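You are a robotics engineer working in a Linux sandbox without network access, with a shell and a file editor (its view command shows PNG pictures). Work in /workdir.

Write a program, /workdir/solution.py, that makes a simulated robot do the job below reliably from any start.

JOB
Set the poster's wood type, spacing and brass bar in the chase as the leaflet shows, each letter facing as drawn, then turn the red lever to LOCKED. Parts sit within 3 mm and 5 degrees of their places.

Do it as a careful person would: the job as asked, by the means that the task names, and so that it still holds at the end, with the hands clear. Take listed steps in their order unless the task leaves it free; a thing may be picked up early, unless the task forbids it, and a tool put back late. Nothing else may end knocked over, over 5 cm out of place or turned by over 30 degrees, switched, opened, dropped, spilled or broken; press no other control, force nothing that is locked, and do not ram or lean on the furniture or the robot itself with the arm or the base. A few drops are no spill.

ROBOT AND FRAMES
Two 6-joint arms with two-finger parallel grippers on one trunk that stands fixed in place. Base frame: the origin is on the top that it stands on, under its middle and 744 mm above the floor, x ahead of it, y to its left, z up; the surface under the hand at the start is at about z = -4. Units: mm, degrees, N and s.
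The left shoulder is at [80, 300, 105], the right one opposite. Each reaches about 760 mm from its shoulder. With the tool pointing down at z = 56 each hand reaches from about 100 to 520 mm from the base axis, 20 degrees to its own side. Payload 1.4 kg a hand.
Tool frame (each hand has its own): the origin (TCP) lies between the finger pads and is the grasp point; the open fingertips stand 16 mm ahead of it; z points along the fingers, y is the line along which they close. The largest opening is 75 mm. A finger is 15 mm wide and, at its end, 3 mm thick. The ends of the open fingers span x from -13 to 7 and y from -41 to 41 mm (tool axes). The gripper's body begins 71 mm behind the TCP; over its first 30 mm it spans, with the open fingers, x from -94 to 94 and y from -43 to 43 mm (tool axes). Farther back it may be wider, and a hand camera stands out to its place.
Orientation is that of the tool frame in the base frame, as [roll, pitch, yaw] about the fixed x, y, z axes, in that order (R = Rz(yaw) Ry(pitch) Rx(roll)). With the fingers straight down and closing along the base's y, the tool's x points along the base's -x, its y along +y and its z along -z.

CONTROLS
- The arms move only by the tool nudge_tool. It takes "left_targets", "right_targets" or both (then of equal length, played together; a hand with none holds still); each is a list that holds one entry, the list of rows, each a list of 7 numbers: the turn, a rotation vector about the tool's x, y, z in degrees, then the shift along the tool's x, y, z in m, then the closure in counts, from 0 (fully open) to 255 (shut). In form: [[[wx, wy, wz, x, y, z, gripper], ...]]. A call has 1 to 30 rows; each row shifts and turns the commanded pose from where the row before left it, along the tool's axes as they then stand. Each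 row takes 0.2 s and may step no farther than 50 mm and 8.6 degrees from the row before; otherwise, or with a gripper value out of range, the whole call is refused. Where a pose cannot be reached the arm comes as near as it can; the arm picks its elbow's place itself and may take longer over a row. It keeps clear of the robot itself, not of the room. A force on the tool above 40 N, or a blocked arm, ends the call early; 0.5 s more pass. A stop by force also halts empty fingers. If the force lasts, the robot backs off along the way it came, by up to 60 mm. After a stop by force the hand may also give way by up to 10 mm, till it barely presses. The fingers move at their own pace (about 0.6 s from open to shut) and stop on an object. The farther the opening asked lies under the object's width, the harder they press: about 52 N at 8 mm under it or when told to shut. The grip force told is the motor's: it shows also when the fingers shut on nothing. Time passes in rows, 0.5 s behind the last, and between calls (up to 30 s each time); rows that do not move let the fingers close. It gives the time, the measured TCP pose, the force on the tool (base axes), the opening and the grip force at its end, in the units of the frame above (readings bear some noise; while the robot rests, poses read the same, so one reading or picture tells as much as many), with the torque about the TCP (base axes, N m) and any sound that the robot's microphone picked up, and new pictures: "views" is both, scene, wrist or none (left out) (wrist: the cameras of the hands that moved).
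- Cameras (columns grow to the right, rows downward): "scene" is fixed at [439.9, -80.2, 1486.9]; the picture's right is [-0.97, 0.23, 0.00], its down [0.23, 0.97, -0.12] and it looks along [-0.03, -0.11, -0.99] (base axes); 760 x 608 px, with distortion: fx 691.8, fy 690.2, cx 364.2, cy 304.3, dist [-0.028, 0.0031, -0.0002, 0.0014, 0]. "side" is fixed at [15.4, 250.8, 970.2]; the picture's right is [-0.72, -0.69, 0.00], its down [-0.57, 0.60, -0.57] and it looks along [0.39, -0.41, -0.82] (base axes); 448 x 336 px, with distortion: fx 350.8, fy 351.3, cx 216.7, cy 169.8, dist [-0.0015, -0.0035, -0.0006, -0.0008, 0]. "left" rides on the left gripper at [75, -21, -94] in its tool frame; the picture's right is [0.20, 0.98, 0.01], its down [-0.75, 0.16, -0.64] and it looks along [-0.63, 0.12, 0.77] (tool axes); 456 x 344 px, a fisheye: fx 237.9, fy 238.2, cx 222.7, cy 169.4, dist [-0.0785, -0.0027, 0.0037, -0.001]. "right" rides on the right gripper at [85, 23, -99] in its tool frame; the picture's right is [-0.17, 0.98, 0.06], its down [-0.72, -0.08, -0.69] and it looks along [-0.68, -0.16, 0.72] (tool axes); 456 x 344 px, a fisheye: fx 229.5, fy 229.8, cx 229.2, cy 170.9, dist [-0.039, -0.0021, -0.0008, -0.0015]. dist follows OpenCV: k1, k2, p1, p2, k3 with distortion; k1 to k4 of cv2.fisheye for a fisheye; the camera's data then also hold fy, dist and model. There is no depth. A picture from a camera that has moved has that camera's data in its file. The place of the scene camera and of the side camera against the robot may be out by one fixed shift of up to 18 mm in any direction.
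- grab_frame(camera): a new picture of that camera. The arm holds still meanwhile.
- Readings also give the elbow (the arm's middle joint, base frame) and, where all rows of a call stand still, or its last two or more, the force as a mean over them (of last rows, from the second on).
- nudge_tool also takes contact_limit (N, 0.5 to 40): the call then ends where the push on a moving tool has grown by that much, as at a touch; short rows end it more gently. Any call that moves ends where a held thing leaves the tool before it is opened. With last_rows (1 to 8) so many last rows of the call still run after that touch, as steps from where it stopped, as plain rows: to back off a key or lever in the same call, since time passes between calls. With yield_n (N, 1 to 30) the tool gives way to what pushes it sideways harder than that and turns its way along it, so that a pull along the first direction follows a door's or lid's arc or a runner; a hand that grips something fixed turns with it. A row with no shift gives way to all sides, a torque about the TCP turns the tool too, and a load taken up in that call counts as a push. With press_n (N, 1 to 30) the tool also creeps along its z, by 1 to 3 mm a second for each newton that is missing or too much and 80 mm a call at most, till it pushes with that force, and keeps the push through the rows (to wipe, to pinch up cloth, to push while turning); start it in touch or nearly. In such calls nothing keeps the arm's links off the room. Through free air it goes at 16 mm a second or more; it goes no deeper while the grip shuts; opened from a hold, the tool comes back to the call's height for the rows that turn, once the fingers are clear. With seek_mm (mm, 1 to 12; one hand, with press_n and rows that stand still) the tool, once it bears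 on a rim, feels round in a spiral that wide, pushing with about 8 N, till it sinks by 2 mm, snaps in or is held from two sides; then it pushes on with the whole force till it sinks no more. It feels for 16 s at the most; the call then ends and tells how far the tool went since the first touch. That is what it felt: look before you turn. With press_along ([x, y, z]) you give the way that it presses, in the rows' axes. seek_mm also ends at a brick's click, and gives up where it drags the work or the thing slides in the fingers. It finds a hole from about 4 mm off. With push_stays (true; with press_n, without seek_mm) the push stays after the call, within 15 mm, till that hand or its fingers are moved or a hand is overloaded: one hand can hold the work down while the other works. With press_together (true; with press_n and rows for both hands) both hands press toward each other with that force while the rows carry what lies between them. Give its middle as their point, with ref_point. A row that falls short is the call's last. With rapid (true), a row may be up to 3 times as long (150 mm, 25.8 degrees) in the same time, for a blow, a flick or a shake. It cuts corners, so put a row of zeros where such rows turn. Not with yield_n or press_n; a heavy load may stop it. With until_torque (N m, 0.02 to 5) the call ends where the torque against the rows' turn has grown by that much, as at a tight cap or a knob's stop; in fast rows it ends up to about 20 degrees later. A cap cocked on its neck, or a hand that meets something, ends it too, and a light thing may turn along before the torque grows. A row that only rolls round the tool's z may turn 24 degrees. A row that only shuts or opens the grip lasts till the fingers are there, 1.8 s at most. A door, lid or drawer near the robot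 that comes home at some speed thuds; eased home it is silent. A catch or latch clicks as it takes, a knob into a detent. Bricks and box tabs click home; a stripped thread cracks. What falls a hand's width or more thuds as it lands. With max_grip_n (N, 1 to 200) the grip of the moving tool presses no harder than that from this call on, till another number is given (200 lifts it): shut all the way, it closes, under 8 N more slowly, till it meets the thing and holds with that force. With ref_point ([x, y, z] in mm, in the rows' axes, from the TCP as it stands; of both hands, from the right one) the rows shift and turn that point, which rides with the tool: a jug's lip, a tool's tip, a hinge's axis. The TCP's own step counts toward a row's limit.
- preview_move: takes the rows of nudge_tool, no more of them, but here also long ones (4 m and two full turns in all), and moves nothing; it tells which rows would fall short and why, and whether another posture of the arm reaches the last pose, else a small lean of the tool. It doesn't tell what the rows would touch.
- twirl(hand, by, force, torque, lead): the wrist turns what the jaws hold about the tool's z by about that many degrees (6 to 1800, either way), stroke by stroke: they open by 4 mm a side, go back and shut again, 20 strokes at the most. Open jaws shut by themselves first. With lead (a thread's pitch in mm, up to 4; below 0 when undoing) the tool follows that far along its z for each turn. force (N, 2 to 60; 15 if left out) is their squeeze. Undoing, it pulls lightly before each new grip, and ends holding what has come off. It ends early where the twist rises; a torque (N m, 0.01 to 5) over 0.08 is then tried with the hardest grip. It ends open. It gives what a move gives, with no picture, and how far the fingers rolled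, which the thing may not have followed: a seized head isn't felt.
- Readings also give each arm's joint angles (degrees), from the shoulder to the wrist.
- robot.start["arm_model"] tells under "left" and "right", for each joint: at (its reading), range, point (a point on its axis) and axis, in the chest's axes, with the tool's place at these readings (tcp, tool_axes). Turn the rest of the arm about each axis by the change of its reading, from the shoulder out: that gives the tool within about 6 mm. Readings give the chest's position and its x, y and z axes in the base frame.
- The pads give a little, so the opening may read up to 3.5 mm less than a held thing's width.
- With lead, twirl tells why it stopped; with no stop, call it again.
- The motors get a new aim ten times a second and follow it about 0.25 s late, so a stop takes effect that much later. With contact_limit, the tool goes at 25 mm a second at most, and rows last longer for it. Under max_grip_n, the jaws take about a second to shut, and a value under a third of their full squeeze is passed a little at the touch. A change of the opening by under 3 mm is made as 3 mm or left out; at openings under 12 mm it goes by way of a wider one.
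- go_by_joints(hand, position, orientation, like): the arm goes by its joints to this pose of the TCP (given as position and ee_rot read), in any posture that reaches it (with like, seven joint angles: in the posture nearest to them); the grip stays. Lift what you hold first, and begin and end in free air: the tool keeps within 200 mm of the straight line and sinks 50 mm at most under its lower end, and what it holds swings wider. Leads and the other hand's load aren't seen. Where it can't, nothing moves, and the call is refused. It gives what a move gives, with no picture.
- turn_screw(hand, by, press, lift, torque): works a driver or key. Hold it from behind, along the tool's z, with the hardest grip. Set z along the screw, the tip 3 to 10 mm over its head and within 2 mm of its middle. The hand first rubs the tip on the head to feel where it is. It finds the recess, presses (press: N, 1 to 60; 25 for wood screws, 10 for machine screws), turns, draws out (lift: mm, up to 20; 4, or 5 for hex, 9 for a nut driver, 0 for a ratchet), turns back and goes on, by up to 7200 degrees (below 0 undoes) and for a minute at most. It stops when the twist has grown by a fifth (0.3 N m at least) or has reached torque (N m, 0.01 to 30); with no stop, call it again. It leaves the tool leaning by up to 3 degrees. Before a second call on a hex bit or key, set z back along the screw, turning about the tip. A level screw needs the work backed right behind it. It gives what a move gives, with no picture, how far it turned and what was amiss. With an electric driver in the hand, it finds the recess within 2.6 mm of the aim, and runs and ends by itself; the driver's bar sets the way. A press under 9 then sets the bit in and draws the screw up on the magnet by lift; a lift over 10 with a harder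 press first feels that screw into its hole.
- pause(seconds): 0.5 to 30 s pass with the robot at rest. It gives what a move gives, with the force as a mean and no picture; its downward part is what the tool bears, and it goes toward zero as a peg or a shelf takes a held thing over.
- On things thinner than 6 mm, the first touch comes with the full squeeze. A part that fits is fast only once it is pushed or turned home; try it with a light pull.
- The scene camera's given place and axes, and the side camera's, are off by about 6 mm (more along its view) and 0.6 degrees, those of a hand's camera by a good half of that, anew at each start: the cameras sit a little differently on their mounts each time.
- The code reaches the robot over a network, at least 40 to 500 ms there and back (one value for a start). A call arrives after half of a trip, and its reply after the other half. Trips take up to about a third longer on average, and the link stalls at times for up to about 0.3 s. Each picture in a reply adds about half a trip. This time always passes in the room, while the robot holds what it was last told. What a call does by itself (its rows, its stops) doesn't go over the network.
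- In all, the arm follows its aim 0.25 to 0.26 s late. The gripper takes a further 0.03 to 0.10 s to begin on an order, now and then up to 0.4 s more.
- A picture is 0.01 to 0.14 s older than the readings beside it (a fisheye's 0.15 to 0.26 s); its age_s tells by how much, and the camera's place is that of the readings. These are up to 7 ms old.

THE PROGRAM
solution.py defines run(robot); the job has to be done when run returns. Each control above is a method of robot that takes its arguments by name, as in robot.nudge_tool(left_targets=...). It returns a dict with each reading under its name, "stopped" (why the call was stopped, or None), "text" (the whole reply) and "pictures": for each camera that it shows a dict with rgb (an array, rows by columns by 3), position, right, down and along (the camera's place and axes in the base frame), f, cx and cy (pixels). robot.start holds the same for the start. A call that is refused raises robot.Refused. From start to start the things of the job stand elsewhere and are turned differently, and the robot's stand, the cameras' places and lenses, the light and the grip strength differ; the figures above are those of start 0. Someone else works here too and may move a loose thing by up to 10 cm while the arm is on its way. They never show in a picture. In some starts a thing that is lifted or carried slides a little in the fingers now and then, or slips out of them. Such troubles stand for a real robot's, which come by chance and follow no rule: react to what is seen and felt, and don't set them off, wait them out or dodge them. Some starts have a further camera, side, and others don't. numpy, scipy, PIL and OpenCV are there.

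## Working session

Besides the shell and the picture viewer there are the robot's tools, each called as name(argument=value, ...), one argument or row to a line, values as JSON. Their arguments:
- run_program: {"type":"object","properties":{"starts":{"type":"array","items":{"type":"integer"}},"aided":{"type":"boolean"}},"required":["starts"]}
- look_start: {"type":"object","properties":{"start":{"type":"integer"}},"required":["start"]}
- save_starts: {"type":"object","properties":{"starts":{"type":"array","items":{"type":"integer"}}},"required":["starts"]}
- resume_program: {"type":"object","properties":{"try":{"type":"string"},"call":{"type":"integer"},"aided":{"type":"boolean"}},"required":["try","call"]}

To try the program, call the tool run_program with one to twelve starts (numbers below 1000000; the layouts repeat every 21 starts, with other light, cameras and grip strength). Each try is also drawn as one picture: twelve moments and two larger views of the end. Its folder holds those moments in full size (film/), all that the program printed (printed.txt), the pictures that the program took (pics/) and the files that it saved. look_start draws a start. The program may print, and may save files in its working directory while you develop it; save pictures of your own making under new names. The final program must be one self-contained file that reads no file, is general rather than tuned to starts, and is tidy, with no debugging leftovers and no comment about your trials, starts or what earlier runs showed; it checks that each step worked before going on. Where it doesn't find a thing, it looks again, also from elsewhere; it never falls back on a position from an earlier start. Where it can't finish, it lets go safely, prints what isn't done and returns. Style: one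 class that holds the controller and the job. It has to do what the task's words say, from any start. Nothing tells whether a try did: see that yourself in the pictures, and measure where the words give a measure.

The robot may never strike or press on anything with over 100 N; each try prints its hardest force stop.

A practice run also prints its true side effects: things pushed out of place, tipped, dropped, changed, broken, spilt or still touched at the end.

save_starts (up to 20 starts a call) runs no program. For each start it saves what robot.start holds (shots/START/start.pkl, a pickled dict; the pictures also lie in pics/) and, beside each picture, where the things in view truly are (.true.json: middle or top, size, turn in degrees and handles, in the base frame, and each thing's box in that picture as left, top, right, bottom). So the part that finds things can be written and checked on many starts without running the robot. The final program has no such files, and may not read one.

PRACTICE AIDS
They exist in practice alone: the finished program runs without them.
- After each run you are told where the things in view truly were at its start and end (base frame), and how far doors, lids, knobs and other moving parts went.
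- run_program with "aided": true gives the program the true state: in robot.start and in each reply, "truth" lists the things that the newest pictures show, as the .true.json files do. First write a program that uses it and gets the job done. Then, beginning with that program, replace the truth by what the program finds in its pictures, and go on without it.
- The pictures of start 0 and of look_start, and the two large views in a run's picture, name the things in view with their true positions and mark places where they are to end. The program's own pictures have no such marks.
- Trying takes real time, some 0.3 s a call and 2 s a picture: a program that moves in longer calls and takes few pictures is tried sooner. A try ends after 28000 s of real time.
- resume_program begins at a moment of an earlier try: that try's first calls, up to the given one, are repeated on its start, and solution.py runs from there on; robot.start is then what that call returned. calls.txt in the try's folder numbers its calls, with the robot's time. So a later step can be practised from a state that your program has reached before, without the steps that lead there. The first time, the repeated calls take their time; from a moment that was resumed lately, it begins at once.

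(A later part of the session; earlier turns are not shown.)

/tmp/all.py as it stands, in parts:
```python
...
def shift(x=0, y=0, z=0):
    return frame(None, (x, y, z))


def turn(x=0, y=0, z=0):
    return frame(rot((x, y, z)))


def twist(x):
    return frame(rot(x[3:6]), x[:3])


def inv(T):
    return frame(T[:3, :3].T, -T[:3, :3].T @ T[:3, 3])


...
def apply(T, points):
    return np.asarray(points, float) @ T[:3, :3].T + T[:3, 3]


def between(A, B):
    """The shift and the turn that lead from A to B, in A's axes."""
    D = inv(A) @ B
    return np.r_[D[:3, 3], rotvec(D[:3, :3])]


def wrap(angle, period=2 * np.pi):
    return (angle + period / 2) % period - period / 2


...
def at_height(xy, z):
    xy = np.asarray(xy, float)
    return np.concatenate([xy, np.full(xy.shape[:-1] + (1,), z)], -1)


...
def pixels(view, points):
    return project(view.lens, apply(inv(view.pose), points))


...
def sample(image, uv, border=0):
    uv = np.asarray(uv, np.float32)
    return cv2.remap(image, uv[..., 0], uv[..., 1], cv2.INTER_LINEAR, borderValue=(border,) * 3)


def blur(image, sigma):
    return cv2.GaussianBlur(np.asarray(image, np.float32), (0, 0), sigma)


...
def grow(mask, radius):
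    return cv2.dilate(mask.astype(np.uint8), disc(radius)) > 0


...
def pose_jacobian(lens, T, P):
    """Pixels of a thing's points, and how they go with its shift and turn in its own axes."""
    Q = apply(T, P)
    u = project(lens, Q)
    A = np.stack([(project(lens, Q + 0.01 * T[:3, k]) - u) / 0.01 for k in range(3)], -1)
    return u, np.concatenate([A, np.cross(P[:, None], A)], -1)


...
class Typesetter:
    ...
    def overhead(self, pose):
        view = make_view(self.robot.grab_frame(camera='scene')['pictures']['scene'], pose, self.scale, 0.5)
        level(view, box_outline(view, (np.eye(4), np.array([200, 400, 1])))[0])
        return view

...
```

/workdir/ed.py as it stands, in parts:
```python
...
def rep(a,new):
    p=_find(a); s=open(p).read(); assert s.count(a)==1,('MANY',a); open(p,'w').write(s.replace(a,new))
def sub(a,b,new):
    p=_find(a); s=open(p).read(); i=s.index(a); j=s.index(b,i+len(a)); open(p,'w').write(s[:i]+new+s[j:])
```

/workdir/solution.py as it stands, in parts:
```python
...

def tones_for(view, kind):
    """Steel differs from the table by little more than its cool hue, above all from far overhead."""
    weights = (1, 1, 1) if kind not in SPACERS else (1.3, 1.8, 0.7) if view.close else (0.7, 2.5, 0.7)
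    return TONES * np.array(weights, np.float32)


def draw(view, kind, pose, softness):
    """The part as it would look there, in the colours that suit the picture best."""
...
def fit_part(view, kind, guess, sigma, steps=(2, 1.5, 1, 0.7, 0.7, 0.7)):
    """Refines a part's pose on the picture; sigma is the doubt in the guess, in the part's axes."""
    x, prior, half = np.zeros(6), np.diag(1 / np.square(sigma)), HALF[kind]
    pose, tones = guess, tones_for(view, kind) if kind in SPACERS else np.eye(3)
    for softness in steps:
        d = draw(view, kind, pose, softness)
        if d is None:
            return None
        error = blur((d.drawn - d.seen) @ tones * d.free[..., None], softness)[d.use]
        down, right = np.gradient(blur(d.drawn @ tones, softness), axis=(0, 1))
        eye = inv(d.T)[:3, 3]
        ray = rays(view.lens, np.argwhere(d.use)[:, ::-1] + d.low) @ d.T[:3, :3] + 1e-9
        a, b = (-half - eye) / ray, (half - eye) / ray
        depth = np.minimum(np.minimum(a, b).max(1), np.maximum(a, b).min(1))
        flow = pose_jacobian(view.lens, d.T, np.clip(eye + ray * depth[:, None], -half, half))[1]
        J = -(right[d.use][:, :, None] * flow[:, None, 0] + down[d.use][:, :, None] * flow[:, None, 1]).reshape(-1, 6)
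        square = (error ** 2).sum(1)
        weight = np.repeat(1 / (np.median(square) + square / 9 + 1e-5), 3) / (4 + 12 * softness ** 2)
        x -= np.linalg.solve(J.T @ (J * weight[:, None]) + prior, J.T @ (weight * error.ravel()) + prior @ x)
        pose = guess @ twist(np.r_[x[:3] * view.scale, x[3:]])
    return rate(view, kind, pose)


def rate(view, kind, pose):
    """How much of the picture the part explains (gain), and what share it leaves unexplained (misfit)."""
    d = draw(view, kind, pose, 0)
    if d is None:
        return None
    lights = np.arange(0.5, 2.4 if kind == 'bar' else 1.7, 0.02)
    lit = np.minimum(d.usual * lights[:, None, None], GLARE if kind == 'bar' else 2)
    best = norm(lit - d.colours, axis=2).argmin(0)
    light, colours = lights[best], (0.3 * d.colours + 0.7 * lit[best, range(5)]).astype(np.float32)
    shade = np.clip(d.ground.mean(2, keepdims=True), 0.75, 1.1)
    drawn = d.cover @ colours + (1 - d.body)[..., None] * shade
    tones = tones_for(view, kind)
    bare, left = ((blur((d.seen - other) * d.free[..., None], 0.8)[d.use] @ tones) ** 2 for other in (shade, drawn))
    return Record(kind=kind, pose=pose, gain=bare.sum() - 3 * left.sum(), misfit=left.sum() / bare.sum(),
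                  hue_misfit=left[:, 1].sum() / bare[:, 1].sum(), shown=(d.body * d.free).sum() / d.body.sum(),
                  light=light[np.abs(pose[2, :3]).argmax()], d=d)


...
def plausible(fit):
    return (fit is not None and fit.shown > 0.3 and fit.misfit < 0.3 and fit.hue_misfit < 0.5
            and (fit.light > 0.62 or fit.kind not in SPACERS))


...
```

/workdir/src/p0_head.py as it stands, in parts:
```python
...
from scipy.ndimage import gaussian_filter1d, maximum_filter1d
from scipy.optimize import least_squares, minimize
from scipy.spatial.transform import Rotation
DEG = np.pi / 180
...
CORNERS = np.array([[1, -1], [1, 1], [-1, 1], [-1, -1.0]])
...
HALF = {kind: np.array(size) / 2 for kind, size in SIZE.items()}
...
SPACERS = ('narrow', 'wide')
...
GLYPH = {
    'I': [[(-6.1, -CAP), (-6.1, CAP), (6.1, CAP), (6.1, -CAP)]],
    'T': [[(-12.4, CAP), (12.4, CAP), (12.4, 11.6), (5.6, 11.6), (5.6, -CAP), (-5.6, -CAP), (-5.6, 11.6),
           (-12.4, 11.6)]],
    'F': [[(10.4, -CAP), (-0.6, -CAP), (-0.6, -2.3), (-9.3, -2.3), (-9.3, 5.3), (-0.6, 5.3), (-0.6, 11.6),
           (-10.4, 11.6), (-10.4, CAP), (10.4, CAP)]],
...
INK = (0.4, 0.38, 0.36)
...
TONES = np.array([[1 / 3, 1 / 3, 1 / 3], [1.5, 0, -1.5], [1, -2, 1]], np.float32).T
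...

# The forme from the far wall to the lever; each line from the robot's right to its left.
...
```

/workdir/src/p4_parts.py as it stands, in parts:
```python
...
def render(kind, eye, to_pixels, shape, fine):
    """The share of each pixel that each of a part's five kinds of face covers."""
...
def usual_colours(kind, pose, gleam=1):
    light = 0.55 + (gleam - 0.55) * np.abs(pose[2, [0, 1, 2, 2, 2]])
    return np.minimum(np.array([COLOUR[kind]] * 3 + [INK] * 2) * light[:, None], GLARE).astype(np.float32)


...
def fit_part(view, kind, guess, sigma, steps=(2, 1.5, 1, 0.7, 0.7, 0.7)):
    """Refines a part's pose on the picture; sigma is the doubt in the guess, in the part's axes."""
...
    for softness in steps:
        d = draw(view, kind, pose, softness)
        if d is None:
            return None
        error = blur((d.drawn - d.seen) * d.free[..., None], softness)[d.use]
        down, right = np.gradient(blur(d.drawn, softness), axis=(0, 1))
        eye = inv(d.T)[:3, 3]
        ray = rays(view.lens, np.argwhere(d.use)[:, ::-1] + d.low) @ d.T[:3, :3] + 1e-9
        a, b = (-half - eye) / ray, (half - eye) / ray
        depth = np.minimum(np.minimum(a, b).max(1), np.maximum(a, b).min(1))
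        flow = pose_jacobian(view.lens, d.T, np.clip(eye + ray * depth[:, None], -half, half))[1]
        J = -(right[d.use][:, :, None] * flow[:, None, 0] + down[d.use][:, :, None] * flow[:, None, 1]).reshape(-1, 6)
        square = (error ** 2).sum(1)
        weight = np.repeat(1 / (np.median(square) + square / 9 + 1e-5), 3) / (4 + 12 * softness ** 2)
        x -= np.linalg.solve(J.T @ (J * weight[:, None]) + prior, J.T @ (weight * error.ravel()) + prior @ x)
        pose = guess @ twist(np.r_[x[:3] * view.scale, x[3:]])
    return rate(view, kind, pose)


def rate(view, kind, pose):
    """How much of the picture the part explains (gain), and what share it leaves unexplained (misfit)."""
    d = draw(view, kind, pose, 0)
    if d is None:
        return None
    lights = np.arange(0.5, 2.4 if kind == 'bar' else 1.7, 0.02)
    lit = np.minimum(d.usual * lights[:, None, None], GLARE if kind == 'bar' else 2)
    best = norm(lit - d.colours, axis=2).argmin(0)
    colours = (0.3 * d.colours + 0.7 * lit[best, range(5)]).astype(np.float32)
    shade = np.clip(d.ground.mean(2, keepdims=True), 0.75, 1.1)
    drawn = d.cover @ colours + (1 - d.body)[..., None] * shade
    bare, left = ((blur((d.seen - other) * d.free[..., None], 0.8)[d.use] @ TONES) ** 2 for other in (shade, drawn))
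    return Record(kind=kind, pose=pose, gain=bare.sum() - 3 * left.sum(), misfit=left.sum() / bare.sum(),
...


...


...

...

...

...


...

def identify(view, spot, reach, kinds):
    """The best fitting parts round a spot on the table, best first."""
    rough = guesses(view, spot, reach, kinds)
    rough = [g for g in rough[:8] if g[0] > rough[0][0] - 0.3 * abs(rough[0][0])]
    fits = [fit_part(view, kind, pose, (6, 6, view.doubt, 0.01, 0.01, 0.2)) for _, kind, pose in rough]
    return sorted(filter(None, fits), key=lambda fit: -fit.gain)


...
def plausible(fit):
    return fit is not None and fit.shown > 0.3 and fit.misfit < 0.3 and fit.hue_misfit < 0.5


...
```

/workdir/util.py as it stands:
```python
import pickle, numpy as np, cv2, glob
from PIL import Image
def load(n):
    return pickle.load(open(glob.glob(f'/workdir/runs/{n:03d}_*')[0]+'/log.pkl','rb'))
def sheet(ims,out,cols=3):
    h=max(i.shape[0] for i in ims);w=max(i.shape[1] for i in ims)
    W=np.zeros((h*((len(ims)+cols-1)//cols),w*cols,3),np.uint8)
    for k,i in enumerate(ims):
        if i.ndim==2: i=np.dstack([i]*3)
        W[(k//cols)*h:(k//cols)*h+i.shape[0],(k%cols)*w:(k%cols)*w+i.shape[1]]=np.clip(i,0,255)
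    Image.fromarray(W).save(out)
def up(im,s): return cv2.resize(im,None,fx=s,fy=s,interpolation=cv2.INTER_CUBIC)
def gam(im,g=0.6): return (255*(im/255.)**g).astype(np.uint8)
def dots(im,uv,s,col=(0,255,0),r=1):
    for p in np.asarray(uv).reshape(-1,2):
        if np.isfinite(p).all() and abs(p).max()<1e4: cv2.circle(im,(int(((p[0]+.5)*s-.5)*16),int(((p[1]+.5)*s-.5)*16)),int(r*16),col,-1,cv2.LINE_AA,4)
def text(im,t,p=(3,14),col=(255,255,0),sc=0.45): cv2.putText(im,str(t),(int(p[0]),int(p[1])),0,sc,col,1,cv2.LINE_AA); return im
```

View /workdir/v/a.png

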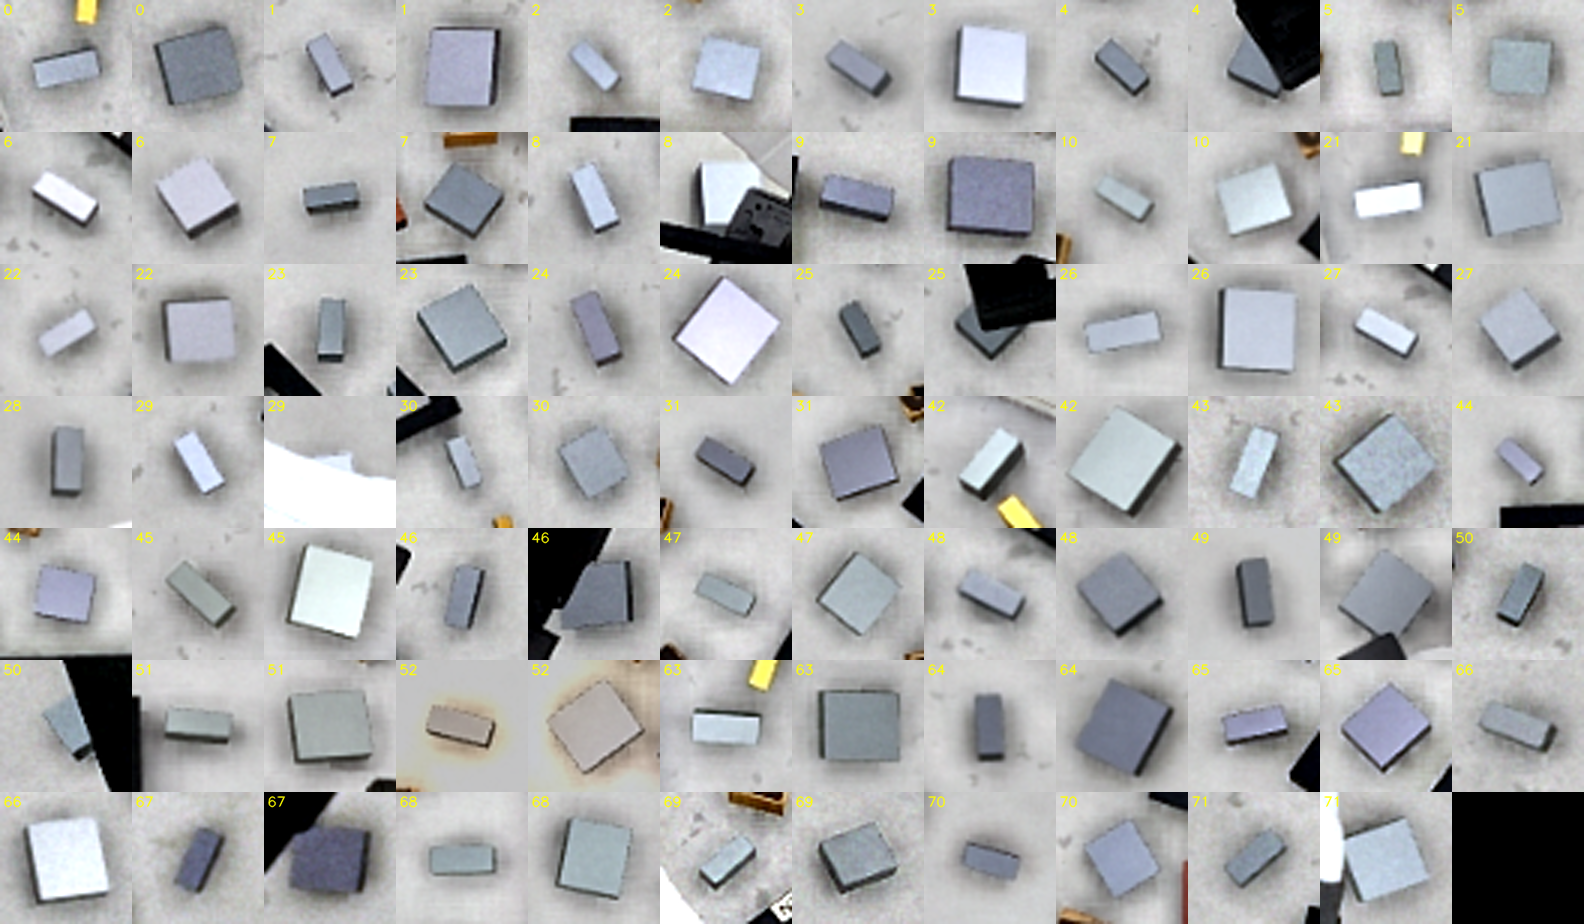

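```bash
cd /workdir && cp -r src old/src_015 && cat ed.py && python3 - <<'EOF'
from ed import *
rep('''def tones_for(view, kind):
    """Steel differs from the table by little more than its cool hue, above all from far overhead."""
    weights = (1, 1, 1) if kind not in SPACERS else (1.3, 1.8, 0.7) if view.close else (0.7, 2.5, 0.7)
    return TONES * np.array(weights, np.float32)


''','')
rep('''    x, prior, half = np.zeros(6), np.diag(1 / np.square(sigma)), HALF[kind]
    pose, tones = guess, tones_for(view, kind) if kind in SPACERS else np.eye(3)
''','''    if kind in SPACERS:
        return fit_spacer(view, kind, guess, sigma, steps[0])
    x, prior, half, pose = np.zeros(6), np.diag(1 / np.square(sigma)), HALF[kind], guess
''')
rep('blur((d.drawn - d.seen) @ tones * d.free','blur((d.drawn - d.seen) * d.free')
rep('blur(d.drawn @ tones, softness)','blur(d.drawn, softness)')
rep('''    tones = tones_for(view, kind)
    bare, left = ((blur((d.seen - other) * d.free[..., None], 0.8)[d.use] @ tones)''','''    bare, left = ((blur((d.seen - other) * d.free[..., None], 0.8)[d.use] @ TONES)''')
rep('''    light, colours = lights[best], (0.3 * d.colours''','''    colours = (0.3 * d.colours''')
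sub('''                  hue_misfit=left''','''def identify''','''                  hue_misfit=left[:, 1].sum() / bare[:, 1].sum(), shown=(d.body * d.free).sum() / d.body.sum())


def block_edges(kind, eye):
    """Short pieces of the edges of a plain block that the eye sees, each as five points."""
    half, pieces = HALF[kind], []
    for axis, corner in itertools.product(range(3), at_height(CORNERS, 0)):
        middle, count = np.roll(corner, axis + 1) * half, int(np.ceil(half[axis] / 5))
        if (middle * (eye - middle) > 0).any():
            shares = np.linspace(-0.85, 0.85, 5 * count).reshape(count, 5, 1)
            pieces.append(middle + shares * half * np.eye(3)[axis])
    return np.vstack(pieces)


def fit_spacer(view, kind, guess, sigma, roughness):
    """Steel can have the table's own colour, so it is fitted and rated by its sharp edges."""
    pieces = block_edges(kind, (inv(guess) @ view.pose)[:3, 3] / view.scale) * view.scale
    along = np.diff(pixels(view, apply(guess, pieces[:, ::4])), axis=1)[:, 0]
    length = norm(along, axis=1)
    across = (along[:, ::-1] * (1, -1) / length[:, None])[:, None]
    hidden, x = grow(view.hidden, 1).astype(np.float32), np.zeros(6)

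    def contrast(x, image, width):
        uv = pixels(view, apply(guess @ twist(x * sigma), pieces))
        step = sum(weight * sample(image, uv + k * width * across).mean(1)
                   for k, weight in ((-3, 1 / 3), (-1, -1), (1, 1), (3, -1 / 3)))
        return ((step @ EDGE_TONES) ** 2).sum(1), length * (sample(hidden, uv, 1).max(1) == 0)

    def cost(x, image, width, weight):
        return x @ x - weight @ np.log1p(contrast(x, image, width)[0]) / 4

    for softness in (roughness * 0.7, 0.7)[not view.close:]:
        smooth = blur(view.image, softness), 0.3 + softness
        x = minimize(cost, x, (*smooth, contrast(x, *smooth)[1]), 'L-BFGS-B', options={'eps': 0.02, 'maxfun': 150}).x
    strength, weight = contrast(x, *smooth)
    missing = weight @ (1 / (1 + strength))
    return Record(kind=kind, pose=guess @ twist(x * sigma), gain=weight.sum() - 2 * missing, hue_misfit=0,
                  misfit=(missing + 1) / (weight.sum() + 1), shown=weight.sum() / length.sum())


def grain(image):
    """How clearly an edge runs through each pixel, as a vector at twice its angle."""
    down, right = np.gradient(blur(image, 0.6) - blur(image, 2.5), axis=(0, 1))
    a, b, c = (blur(product.sum(2), 0.6) for product in (right ** 2, down ** 2, right * down))
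    return np.dstack([a - b, 2 * c]) / (a + b + 0.15)[..., None]


def guesses(view, spot, reach, kinds):
    """For each kind and way round, the pose on the table that best matches the picture round the spot."""
    step, found = 1.8 * view.scale, []
    eye = view.pose[:3, 3]
    free = (~view.hidden).astype(np.float32)
    image = blur(view.image - 1, max(0.3, 0.4 * step * view.lens['f'] / norm(eye - spot)))
    for kind in kinds:
        half = HALF[kind] * view.scale
        top = spot[2] + 2 * half[2]
        n = int(norm(half[:2]) / step + 2 * half[2] * min(norm((eye - spot)[:2]) / (eye[2] - spot[2]), 1) / step) + 2
        m = int((reach + half[0] * (kind in STRIPS)) / step)
        grid = spot[:2] + step * np.stack(np.meshgrid(*[np.arange(-n - m, n + m + 1)] * 2), -1)
        uv = pixels(view, at_height(grid, top))
        seen, weight = sample(image, uv), sample(free, uv)
        if kind in SPACERS:
            layers, weight = [grain(seen @ EDGE_TONES)], cv2.erode(weight, None)
        else:
            layers = [seen @ TONES, ((seen @ TONES) ** 2).sum(2)]
        layers = np.dstack(layers + [np.ones_like(weight)]) * weight[..., None]

        def flatten(points):
            way = apply(pose, points * view.scale) - eye
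            return (eye[:2] + way[:, :2] * ((top - eye[2]) / way[:, 2:]) - spot[:2]) / step + n

        best = []
        for yaw in range(0, 180 if kind in EITHER_WAY else 360, 4 if kind in STRIPS else 12 if kind in GLYPH else 9):
            pose = shift(*spot) @ shift(z=half[2]) @ turn(z=yaw * DEG)
            cover = render(kind, apply(inv(pose), eye) / view.scale, flatten, (2 * n + 1,) * 2, 2)
            gains = [cv2.matchTemplate(layers, pattern, cv2.TM_CCORR) for pattern in patterns(kind, pose, cover)]
            _, gain, _, (column, row) = cv2.minMaxLoc(np.max(gains, 0))
            best.append((gain, kind, shift(*(grid[row + n, column + n] - spot[:2])) @ pose))
        peaks = maximum_filter1d([gain for gain, _, _ in best], 5, mode='wrap')
        found += [guess for guess, peak in zip(best, peaks) if guess[0] == peak]
    return sorted(found, key=lambda g: -g[0])


def patterns(kind, pose, cover):
    """What guesses matches with the picture: a spacer's edges, or the colours of another part with its shadow."""
    if kind in SPACERS:
        edges = grain(3 * cover)
        yield np.dstack([edges, -0.35 * norm(edges, axis=2)])
        return
    cover = blur(cover, 0.7)
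    body = cover.sum(2)
    for gleam in GLEAMS if kind == 'bar' else (1,):
        drawn = (cover @ (usual_colours(kind, pose, gleam) - 1) - (0.4 * blur(body, 3) * (1 - body))[..., None]) @ TONES
        yield np.dstack([4 * drawn, -body, -2 * (drawn ** 2).sum(2)])


''')
sub('''COLOUR = {''','''TONES = ''','''COLOUR = {**dict.fromkeys(GLYPH, (1.02, 0.85, 0.6)), 'reglet': (0.76, 0.48, 0.37), 'bar': (1.0, 0.79, 0.37)}
GLEAMS, GLARE = (0.65, 0.9, 1.2, 1.9), 1.15
''')
rep('''[1, -2, 1]], np.float32).T
''','''[1, -2, 1]], np.float32).T
EDGE_TONES = TONES * np.array([1, 0.7, 0.5], np.float32) / 0.04
''')
rep('import least_squares','import least_squares, minimize')
rep('''    return (fit is not None and fit.shown > 0.3 and fit.misfit < 0.3 and fit.hue_misfit < 0.5
            and (fit.light > 0.62 or fit.kind not in SPACERS))''','''    return fit is not None and fit.shown > 0.3 and fit.misfit < 0.3 and fit.hue_misfit < 0.5''')
EOF
cat > f5.py <<'EOF'
from lib import *
import time
ims=[]
def wire(im,v,f,s,org,col=(255,0,0)):
    for pc in block_edges(f.kind,(inv(f.pose)@v.pose)[:3,3]/v.scale)*v.scale: dots(im,pixels(v,apply(f.pose,pc[::2]))-org,s,col,.5)
if __name__=='__main__':
  for run,n,v,part in pickle.load(open('spacer_views.pkl','rb')):
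    t=time.time(); r=fit_part(v,part.kind,part.pose,(6,6,3,.01,.01,.1),(3,)); t1=time.time()
    fs=identify(v,apply(part.pose,(0,0,-HALF[part.kind][2]*v.scale)),20,SPACERS)
    f=fs[0]; print(run[9:],n,part.kind,'refit %.0f %.2f'%(r.gain,r.misfit),'|',*['%s %.0f %.2f'%(g.kind,g.gain,g.misfit) for g in fs[:2]],len(fs),between(part.pose,f.pose)[:3].round(1),'%.0f'%(wrap(between(part.pose,f.pose)[5],np.pi)/DEG),'d %.1f'%norm((r.pose-f.pose)[:3,3]),'%.2fs %.2fs'%(t1-t,time.time()-t1))
    c=pixels(v,part.pose[:3,3][None])[0].astype(int); im=np.clip(v.image*190,0,255).astype(np.uint8)
    im=np.pad(im,((60,60),(60,60),(0,0)))[c[1]+10:c[1]+110,c[0]:c[0]+120]
    im=up(np.clip((im.astype(int)-60)*1.5,0,255).astype(np.uint8),2); wire(im,v,f,2,c-(60,50))
    ims.append(text(im,run[9:]+':%d'%n))
  sheet(ims,'v/a.png',7)
EOF
python3 f5.py
```

```text
import glob
def _find(a):
    hits=[p for p in sorted(glob.glob('/workdir/src/p*.py'))+['/workdir/dev.py'] if a in open(p).read()]
    assert hits,('NOT FOUND',a); return hits[0]
def rep(a,new):
    p=_find(a); s=open(p).read(); assert s.count(a)==1,('MANY',a); open(p,'w').write(s.replace(a,new))
def sub(a,b,new):
    p=_find(a); s=open(p).read(); i=s.index(a); j=s.index(b,i+len(a)); open(p,'w').write(s[:i]+new+s[j:])
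0 60 narrow refit -92 0.76 | narrow 106 0.19 1 [ 7.9 -0.9  0. ] 0 d 6.0 0.07s 0.15s
0 64 narrow refit 8 0.48 | narrow 52 0.38 1 [-1.1 -4.7 -0.3] 11 d 2.0 0.07s 0.13s
0 71 narrow refit -110 0.78 | narrow 67 0.33 1 [-5.5  3.1  0. ] 1 d 9.2 0.08s 0.12s
0 94 narrow refit 58 0.34 | narrow 57 0.34 1 [-0.6  1.3  0. ] -1 d 0.1 0.08s 0.12s
1 70 narrow refit 45 0.37 | narrow 46 0.37 1 [1.9 2.2 0.1] -2 d 0.7 0.07s 0.16s
2 59 narrow refit 14 0.46 | narrow 15 0.46 1 [ 0.6 -1.1 -0. ] -2 d 0.1 0.09s 0.15s
5 59 narrow refit 83 0.26 | narrow 82 0.26 1 [-1.1 -1.6  0. ] -0 d 0.5 0.09s 0.14s
2 547 wide refit 33 0.43 | wide 31 0.43 1 [-0.2  1.5 -0.2] 1 d 0.4 0.07s 0.14s
2 750 narrow refit 23 0.43 | narrow 22 0.44 1 [1.9 0.6 0.1] -1 d 0.2 0.06s 0.12s
2 772 narrow refit -16 0.55 | narrow 4 0.49 1 [-3.  -0.   0.1] -0 d 2.7 0.05s 0.16s
2 835 narrow refit -14 0.54 | narrow 6 0.48 1 [-2.9 -0.   0.1] -0 d 2.4 0.05s 0.14s
3 62 narrow refit -108 0.81 | narrow 74 0.29 1 [ 4.1  4.3 -0. ] -1 d 8.4 0.05s 0.12s
4 60 narrow refit 50 0.34 | narrow 45 0.38 1 [-1.3 -2.   0.1] -0 d 0.2 0.07s 0.14s
3 444 wide refit 99 0.32 | wide 100 0.32 wide 3 0.50 2 [-1.2 -1.7  0. ] 0 d 0.2 0.10s 0.24s
8 59 narrow refit 25 0.43 | narrow 26 0.42 1 [-2.8  1.3  0. ] -1 d 1.0 0.08s 0.11s
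8 407 wide refit -153 0.86 | wide 59 0.36 1 [ 3.9 -3.2 -0. ] -1 d 6.8 0.05s 0.12s
8 537 narrow refit 12 0.47 | narrow 18 0.45 1 [1.4 5.7 0. ] -1 d 1.0 0.07s 0.11s
9 59 narrow refit 53 0.36 | narrow 52 0.36 1 [ 0.4 -2.2 -0.3] -0 d 0.7 0.07s 0.11s
9 465 wide refit -40 0.59 | wide 98 0.29 1 [-4.1  1.8 -0.1] 1 d 5.3 0.05s 0.12s
9 593 narrow refit -10 0.53 | narrow 74 0.29 1 [-1.2  3.7  0.2] 1 d 4.2 0.06s 0.14s
10 61 narrow refit 51 0.35 | narrow 64 0.34 1 [-1.3 -0.7 -0.2] -1 d 0.3 0.10s 0.11s
10 65 narrow refit -37 0.61 | narrow 47 0.38 1 [4.9 1.4 0.1] -1 d 3.8 0.06s 0.13s
21 59 narrow refit 45 0.38 | narrow 46 0.38 1 [2.  1.1 0. ] -1 d 0.2 0.07s 0.10s
21 78 narrow refit 39 0.40 | narrow 38 0.40 1 [ 2.2 -1.2  0.1] -1 d 0.2 0.08s 0.11s
22 70 narrow refit -138 0.94 | narrow -82 0.85 narrow -143 0.94 2 [17.2 -6.9 -0. ] 82 d 17.4 0.05s 0.20s
22 81 narrow refit -3 0.51 | narrow 56 0.32 1 [ 2.6  2.9 -0.1] -1 d 3.7 0.09s 0.10s
22 409 wide refit -34 0.59 | wide 57 0.38 1 [-2.   6.3  0. ] -1 d 5.0 0.11s 0.13s
22 462 wide refit -83 0.71 | wide 56 0.39 1 [-8.7 -8.1  0.2] 87 d 7.0 0.06s 0.13s
3 575 narrow refit -8 0.52 | narrow 71 0.32 1 [-0.7  6.2 -0.2] 0 d 3.6 0.08s 0.14s
4 492 wide refit -76 0.69 | wide 49 0.38 wide -38 0.59 2 [-2.7 -2.4 -0.1] -0 d 5.4 0.09s 0.21s
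4 600 narrow refit -70 0.73 | narrow 57 0.32 1 [ 4.  -1.  -0.1] 0 d 6.4 0.10s 0.13s
5 432 wide refit 75 0.31 | wide 77 0.34 1 [ 0.6 -2.1 -0.1] -0 d 0.1 0.10s 0.13s
5 751 narrow refit 89 0.22 | narrow 91 0.21 1 [ 2.3 -0.3 -0.2] 1 d 0.2 0.06s 0.13s
6 60 narrow refit 91 0.25 | narrow 91 0.25 1 [-2.3 -0.5  0. ] -0 d 0.3 0.09s 0.14s
6 477 wide refit 37 0.44 | wide 14 0.48 1 [ 4.   4.6 -0.7] 2 d 1.5 0.10s 0.14s
7 57 narrow refit -53 0.65 | narrow 9 0.48 1 [ 1.5 -2.7 -0.2] -0 d 3.9 0.06s 0.11s
7 360 wide refit 30 0.44 | wide 33 0.43 1 [-0.4  4.2 -2.3] 1 d 1.0 0.08s 0.11s
7 469 narrow refit -85 0.74 | narrow 30 0.42 1 [-4.6  0.8 -0.1] 1 d 6.9 0.08s 0.12s
```

View /workdir/v/a.png

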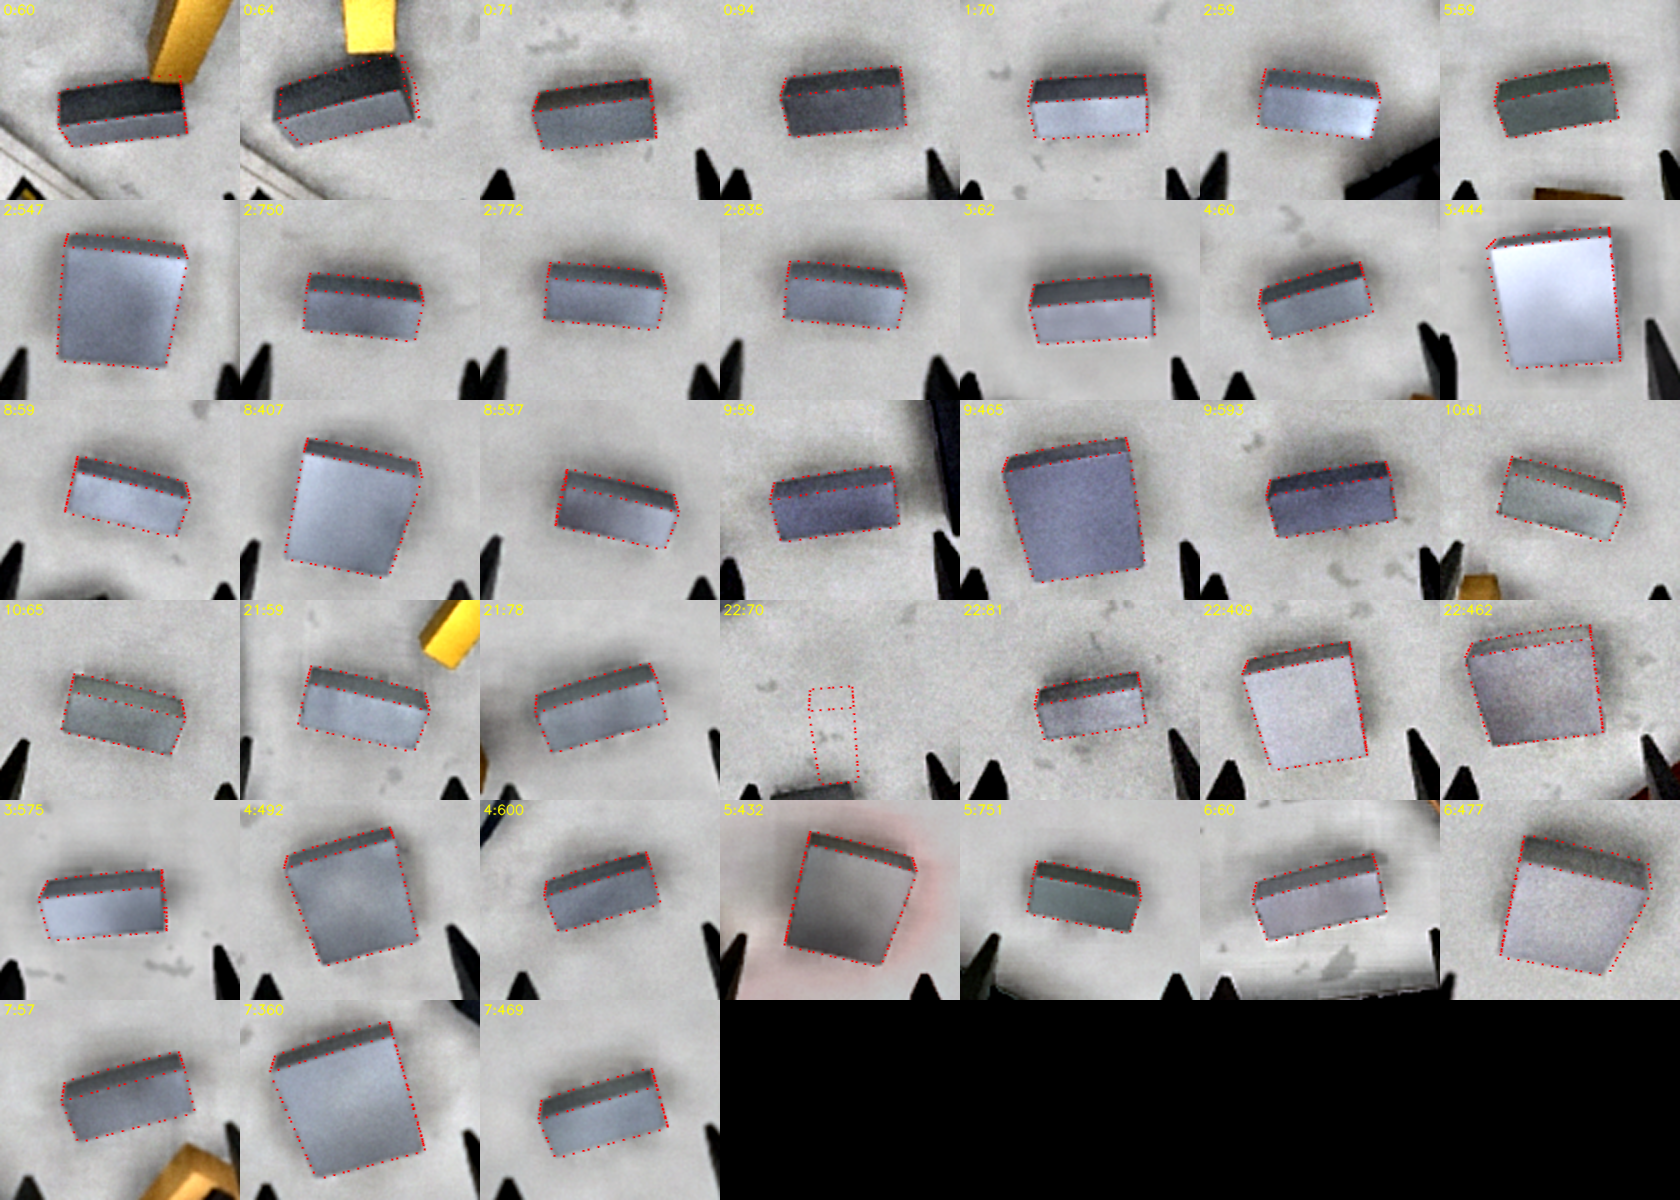

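```bash
cd /workdir && python3 - <<'EOF'
from ed import *
sub('''def fit_spacer(''','''def grain''','''def fit_spacer(view, kind, guess, sigma):
    """Steel can have the table's own colour, so it is fitted and rated by its sharp edges."""
    pieces = block_edges(kind, (inv(guess) @ view.pose)[:3, 3] / view.scale) * view.scale
    image = np.dstack([blur(view.image, 0.7) @ EDGE_TONES, view.hidden])
    random, x, spread, pose = np.random.default_rng(0), np.zeros(6), np.eye(6) / 3, guess
    for _ in range(3):
        uv = pixels(view, apply(pose, pieces))
        length = norm(uv[:, -1] - uv[:, 0], axis=1)
        across = (uv[:, -1] - uv[:, 0])[:, ::-1] * (1, -1) / length[:, None]
        lines = uv[:, :, None] + across[:, None, None] * np.arange(-60, 61)[:, None] / 4
        profiles = np.mean([sample(image, lines[:, k], (1, 1, 1, 1)) for k in range(5)], 0)
        steps = sum(np.roll(profiles, 4 * k, 1) * weight for k, weight in ((-3, 1 / 3), (-1, -1), (1, 1), (3, -1 / 3)))
        free = maximum_filter1d(profiles[..., 3], 17) == 0
        strength = (steps[..., :3] ** 2).sum(2)
        strength = np.where(free, strength / (0.15 + 3 * np.percentile(strength, 30)), 1)
        scores = np.log1p(strength) * length[:, None] / 5
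        scores[:, :12] = scores[:, -12:] = 0
        J = np.einsum('ni,nij->nj', across, pose_jacobian(view.lens, inv(view.pose) @ pose, pieces[:, 2])[1]) * sigma
        origin = x
        for _ in range(3):
            tries = random.multivariate_normal(x, spread, 3000)
            places = np.clip(np.round(4 * (tries - origin) @ J.T) + 60, 0, 120).astype(int)
            best = tries[np.argsort((tries ** 2).sum(1) - scores[range(len(pieces)), places].sum(1))[:60]]
            x, spread = best[:20].mean(0), 1.5 * np.cov(best.T)
        pose = guess @ twist(x * sigma)
    weight = length * free[:, 60]
    missing = weight @ (1 / (1 + strength[:, 59:62].max(1)))
    return Record(kind=kind, pose=pose, gain=weight.sum() - 2.5 * missing, hue_misfit=0,
                  misfit=(missing + 1) / (weight.sum() + 1), shown=weight.sum() / length.sum())


''')
rep('fit_spacer(view, kind, guess, sigma, steps[0])','fit_spacer(view, kind, guess, sigma)')
rep('import least_squares, minimize','import least_squares')
EOF
python3 f5.py
```

```text
Traceback (most recent call last):
  File "/workdir/f5.py", line 8, in <module>
    t=time.time(); r=fit_part(v,part.kind,part.pose,(6,6,3,.01,.01,.1),(3,)); t1=time.time()
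                     ~~~~~~~~^^^^^^^^^^^^^^^^^^^^^^^^^^^^^^^^^^^^^^^^^^^^^^^
  File "/tmp/all.py", line 543, in fit_part
    return fit_spacer(view, kind, guess, sigma)
  File "/tmp/all.py", line 601, in fit_spacer
    profiles = np.mean([sample(image, lines[:, k], (1, 1, 1, 1)) for k in range(5)], 0)
                        ~~~~~~^^^^^^^^^^^^^^^^^^^^^^^^^^^^^^^^^^
  File "/tmp/all.py", line 283, in sample
    return cv2.remap(image, uv[..., 0], uv[..., 1], cv2.INTER_LINEAR, borderValue=(border,) * 3)
           ~~~~~~~~~^^^^^^^^^^^^^^^^^^^^^^^^^^^^^^^^^^^^^^^^^^^^^^^^^^^^^^^^^^^^^^^^^^^^^^^^^^^^
cv2.error: OpenCV(4.12.0) :-1: error: (-5:Bad argument) in function 'remap'
> Overload resolution failed:
>  - Scalar value for argument 'borderValue' is not numeric
>  - Scalar value for argument 'borderValue' is not numeric
```

```bash
cd /workdir && python3 - <<'EOF'
from ed import *
rep('borderValue=(border,) * 3','borderValue=(border,) * 4')
rep('lines[:, k], (1, 1, 1, 1))','lines[:, k], 1)')
EOF
python3 f5.py
```

```text
0 60 narrow refit 164 0.06 | narrow 146 0.05 1 [ 7.6 -0.7  0.4] 0 d 0.8 0.02s 0.07s
0 64 narrow refit 125 0.14 | narrow 155 0.12 1 [-3.3 -6.4  1.8] 11 d 1.4 0.01s 0.07s
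0 71 narrow refit 147 0.10 | narrow 147 0.10 1 [-4.4  3.   1.6] 1 d 0.4 0.01s 0.07s
0 94 narrow refit 118 0.13 | narrow 118 0.13 1 [ 0.2  1.2 -1.3] -1 d 0.5 0.01s 0.07s
1 70 narrow refit 110 0.14 | narrow 110 0.14 1 [ 3.2  1.8 -1.9] -2 d 0.4 0.01s 0.07s
2 59 narrow refit 88 0.19 | narrow 88 0.19 1 [ 1.4 -0.7 -1.7] -2 d 0.2 0.01s 0.07s
5 59 narrow refit 140 0.07 | narrow 140 0.07 1 [-0.2 -1.7 -1.2] 0 d 0.1 0.01s 0.07s
2 547 wide refit 131 0.16 | wide 132 0.16 1 [-0.6  1.4 -1. ] 1 d 0.3 0.01s 0.07s
2 750 narrow refit 99 0.17 | narrow 99 0.17 1 [2.  0.6 0. ] -0 d 0.4 0.01s 0.07s
2 772 narrow refit 93 0.18 | narrow 93 0.18 1 [-1.8 -0.3 -2.4] 0 d 0.1 0.01s 0.07s
2 835 narrow refit 93 0.18 | narrow 93 0.18 1 [-2.4 -0.2 -1. ] -0 d 0.9 0.02s 0.07s
3 62 narrow refit 146 0.07 | narrow 141 0.08 1 [ 5.8  3.1 -2.4] -1 d 1.1 0.01s 0.07s
4 60 narrow refit 117 0.10 | narrow 127 0.11 1 [-0.4 -2.2 -1.6] -1 d 0.3 0.01s 0.07s
3 444 wide refit 206 0.09 | wide 207 0.09 wide 20 0.37 2 [-0.4 -1.5 -2.3] -1 d 0.1 0.02s 0.08s
8 59 narrow refit 103 0.16 | narrow 103 0.16 1 [-3.   1.2  0.4] -1 d 0.3 0.01s 0.07s
8 407 wide refit 153 0.11 | wide 153 0.11 1 [ 4.7 -3.  -1.6] -0 d 0.4 0.01s 0.07s
8 537 narrow refit 100 0.16 | narrow 117 0.15 1 [ 2.6  5.5 -2.2] -1 d 0.5 0.01s 0.07s
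9 59 narrow refit 116 0.14 | narrow 110 0.15 1 [ 1.2 -2.7 -1.8] -0 d 0.4 0.01s 0.07s
9 465 wide refit 178 0.09 | wide 178 0.09 1 [-3.9  1.8  0.5] 1 d 0.3 0.02s 0.07s
9 593 narrow refit 132 0.11 | narrow 132 0.11 1 [-1.   3.7 -0. ] 1 d 0.7 0.01s 0.07s
10 61 narrow refit 112 0.14 | narrow 128 0.14 1 [-0.5 -0.6 -1.5] -2 d 0.6 0.01s 0.07s
10 65 narrow refit 100 0.17 | narrow 121 0.15 1 [5.  1.5 0.1] -1 d 0.5 0.01s 0.07s
21 59 narrow refit 126 0.12 | narrow 125 0.12 1 [ 2.5  1.2 -0.9] -0 d 0.4 0.02s 0.07s
21 78 narrow refit 128 0.12 | narrow 129 0.11 1 [ 2.4 -0.9 -0. ] -1 d 0.1 0.01s 0.07s
22 70 narrow refit -155 0.80 | narrow -75 0.66 narrow -83 0.61 2 [18.9 -1.8 -1.1] 80 d 17.5 0.01s 0.09s
22 81 narrow refit 105 0.13 | narrow 105 0.13 1 [ 3.4  2.7 -1.7] -1 d 0.2 0.01s 0.07s
22 409 wide refit 137 0.12 | wide 158 0.13 1 [-3.1  7.  -3.4] -1 d 3.4 0.02s 0.08s
22 462 wide refit -24 0.45 | wide 132 0.19 1 [-8.5 -8.2 -0.5] 87 d 4.2 0.02s 0.08s
3 575 narrow refit 161 0.08 | narrow 161 0.08 1 [-0.8  6.5 -0.4] 0 d 1.9 0.02s 0.07s
4 492 wide refit 148 0.11 | wide 148 0.11 wide 79 0.25 2 [-2.4 -2.4 -0.7] 0 d 0.3 0.01s 0.09s
4 600 narrow refit 123 0.09 | narrow 123 0.09 1 [ 3.8 -0.9 -0.8] 0 d 0.4 0.01s 0.07s
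5 432 wide refit 161 0.08 | wide 185 0.10 1 [ 0.7 -2.1  0.2] 0 d 1.6 0.01s 0.08s
5 751 narrow refit 137 0.05 | narrow 136 0.05 1 [ 1.9 -0.3 -1. ] 1 d 0.7 0.01s 0.07s
6 60 narrow refit 152 0.07 | narrow 149 0.07 1 [-1.3 -1.1 -2. ] -1 d 0.8 0.02s 0.07s
6 477 wide refit 163 0.16 | wide 163 0.16 1 [ 5.8  4.8 -2.5] 1 d 0.2 0.02s 0.08s
7 57 narrow refit 99 0.18 | narrow 99 0.18 1 [ 1.6 -2.8 -0. ] -0 d 0.3 0.01s 0.07s
7 360 wide refit 131 0.17 | wide 130 0.17 1 [-0.3  4.3 -2.1] 1 d 0.1 0.02s 0.07s
7 469 narrow refit 122 0.12 | narrow 122 0.12 1 [-4.6  0.9 -0.2] 1 d 0.6 0.01s 0.07s
```

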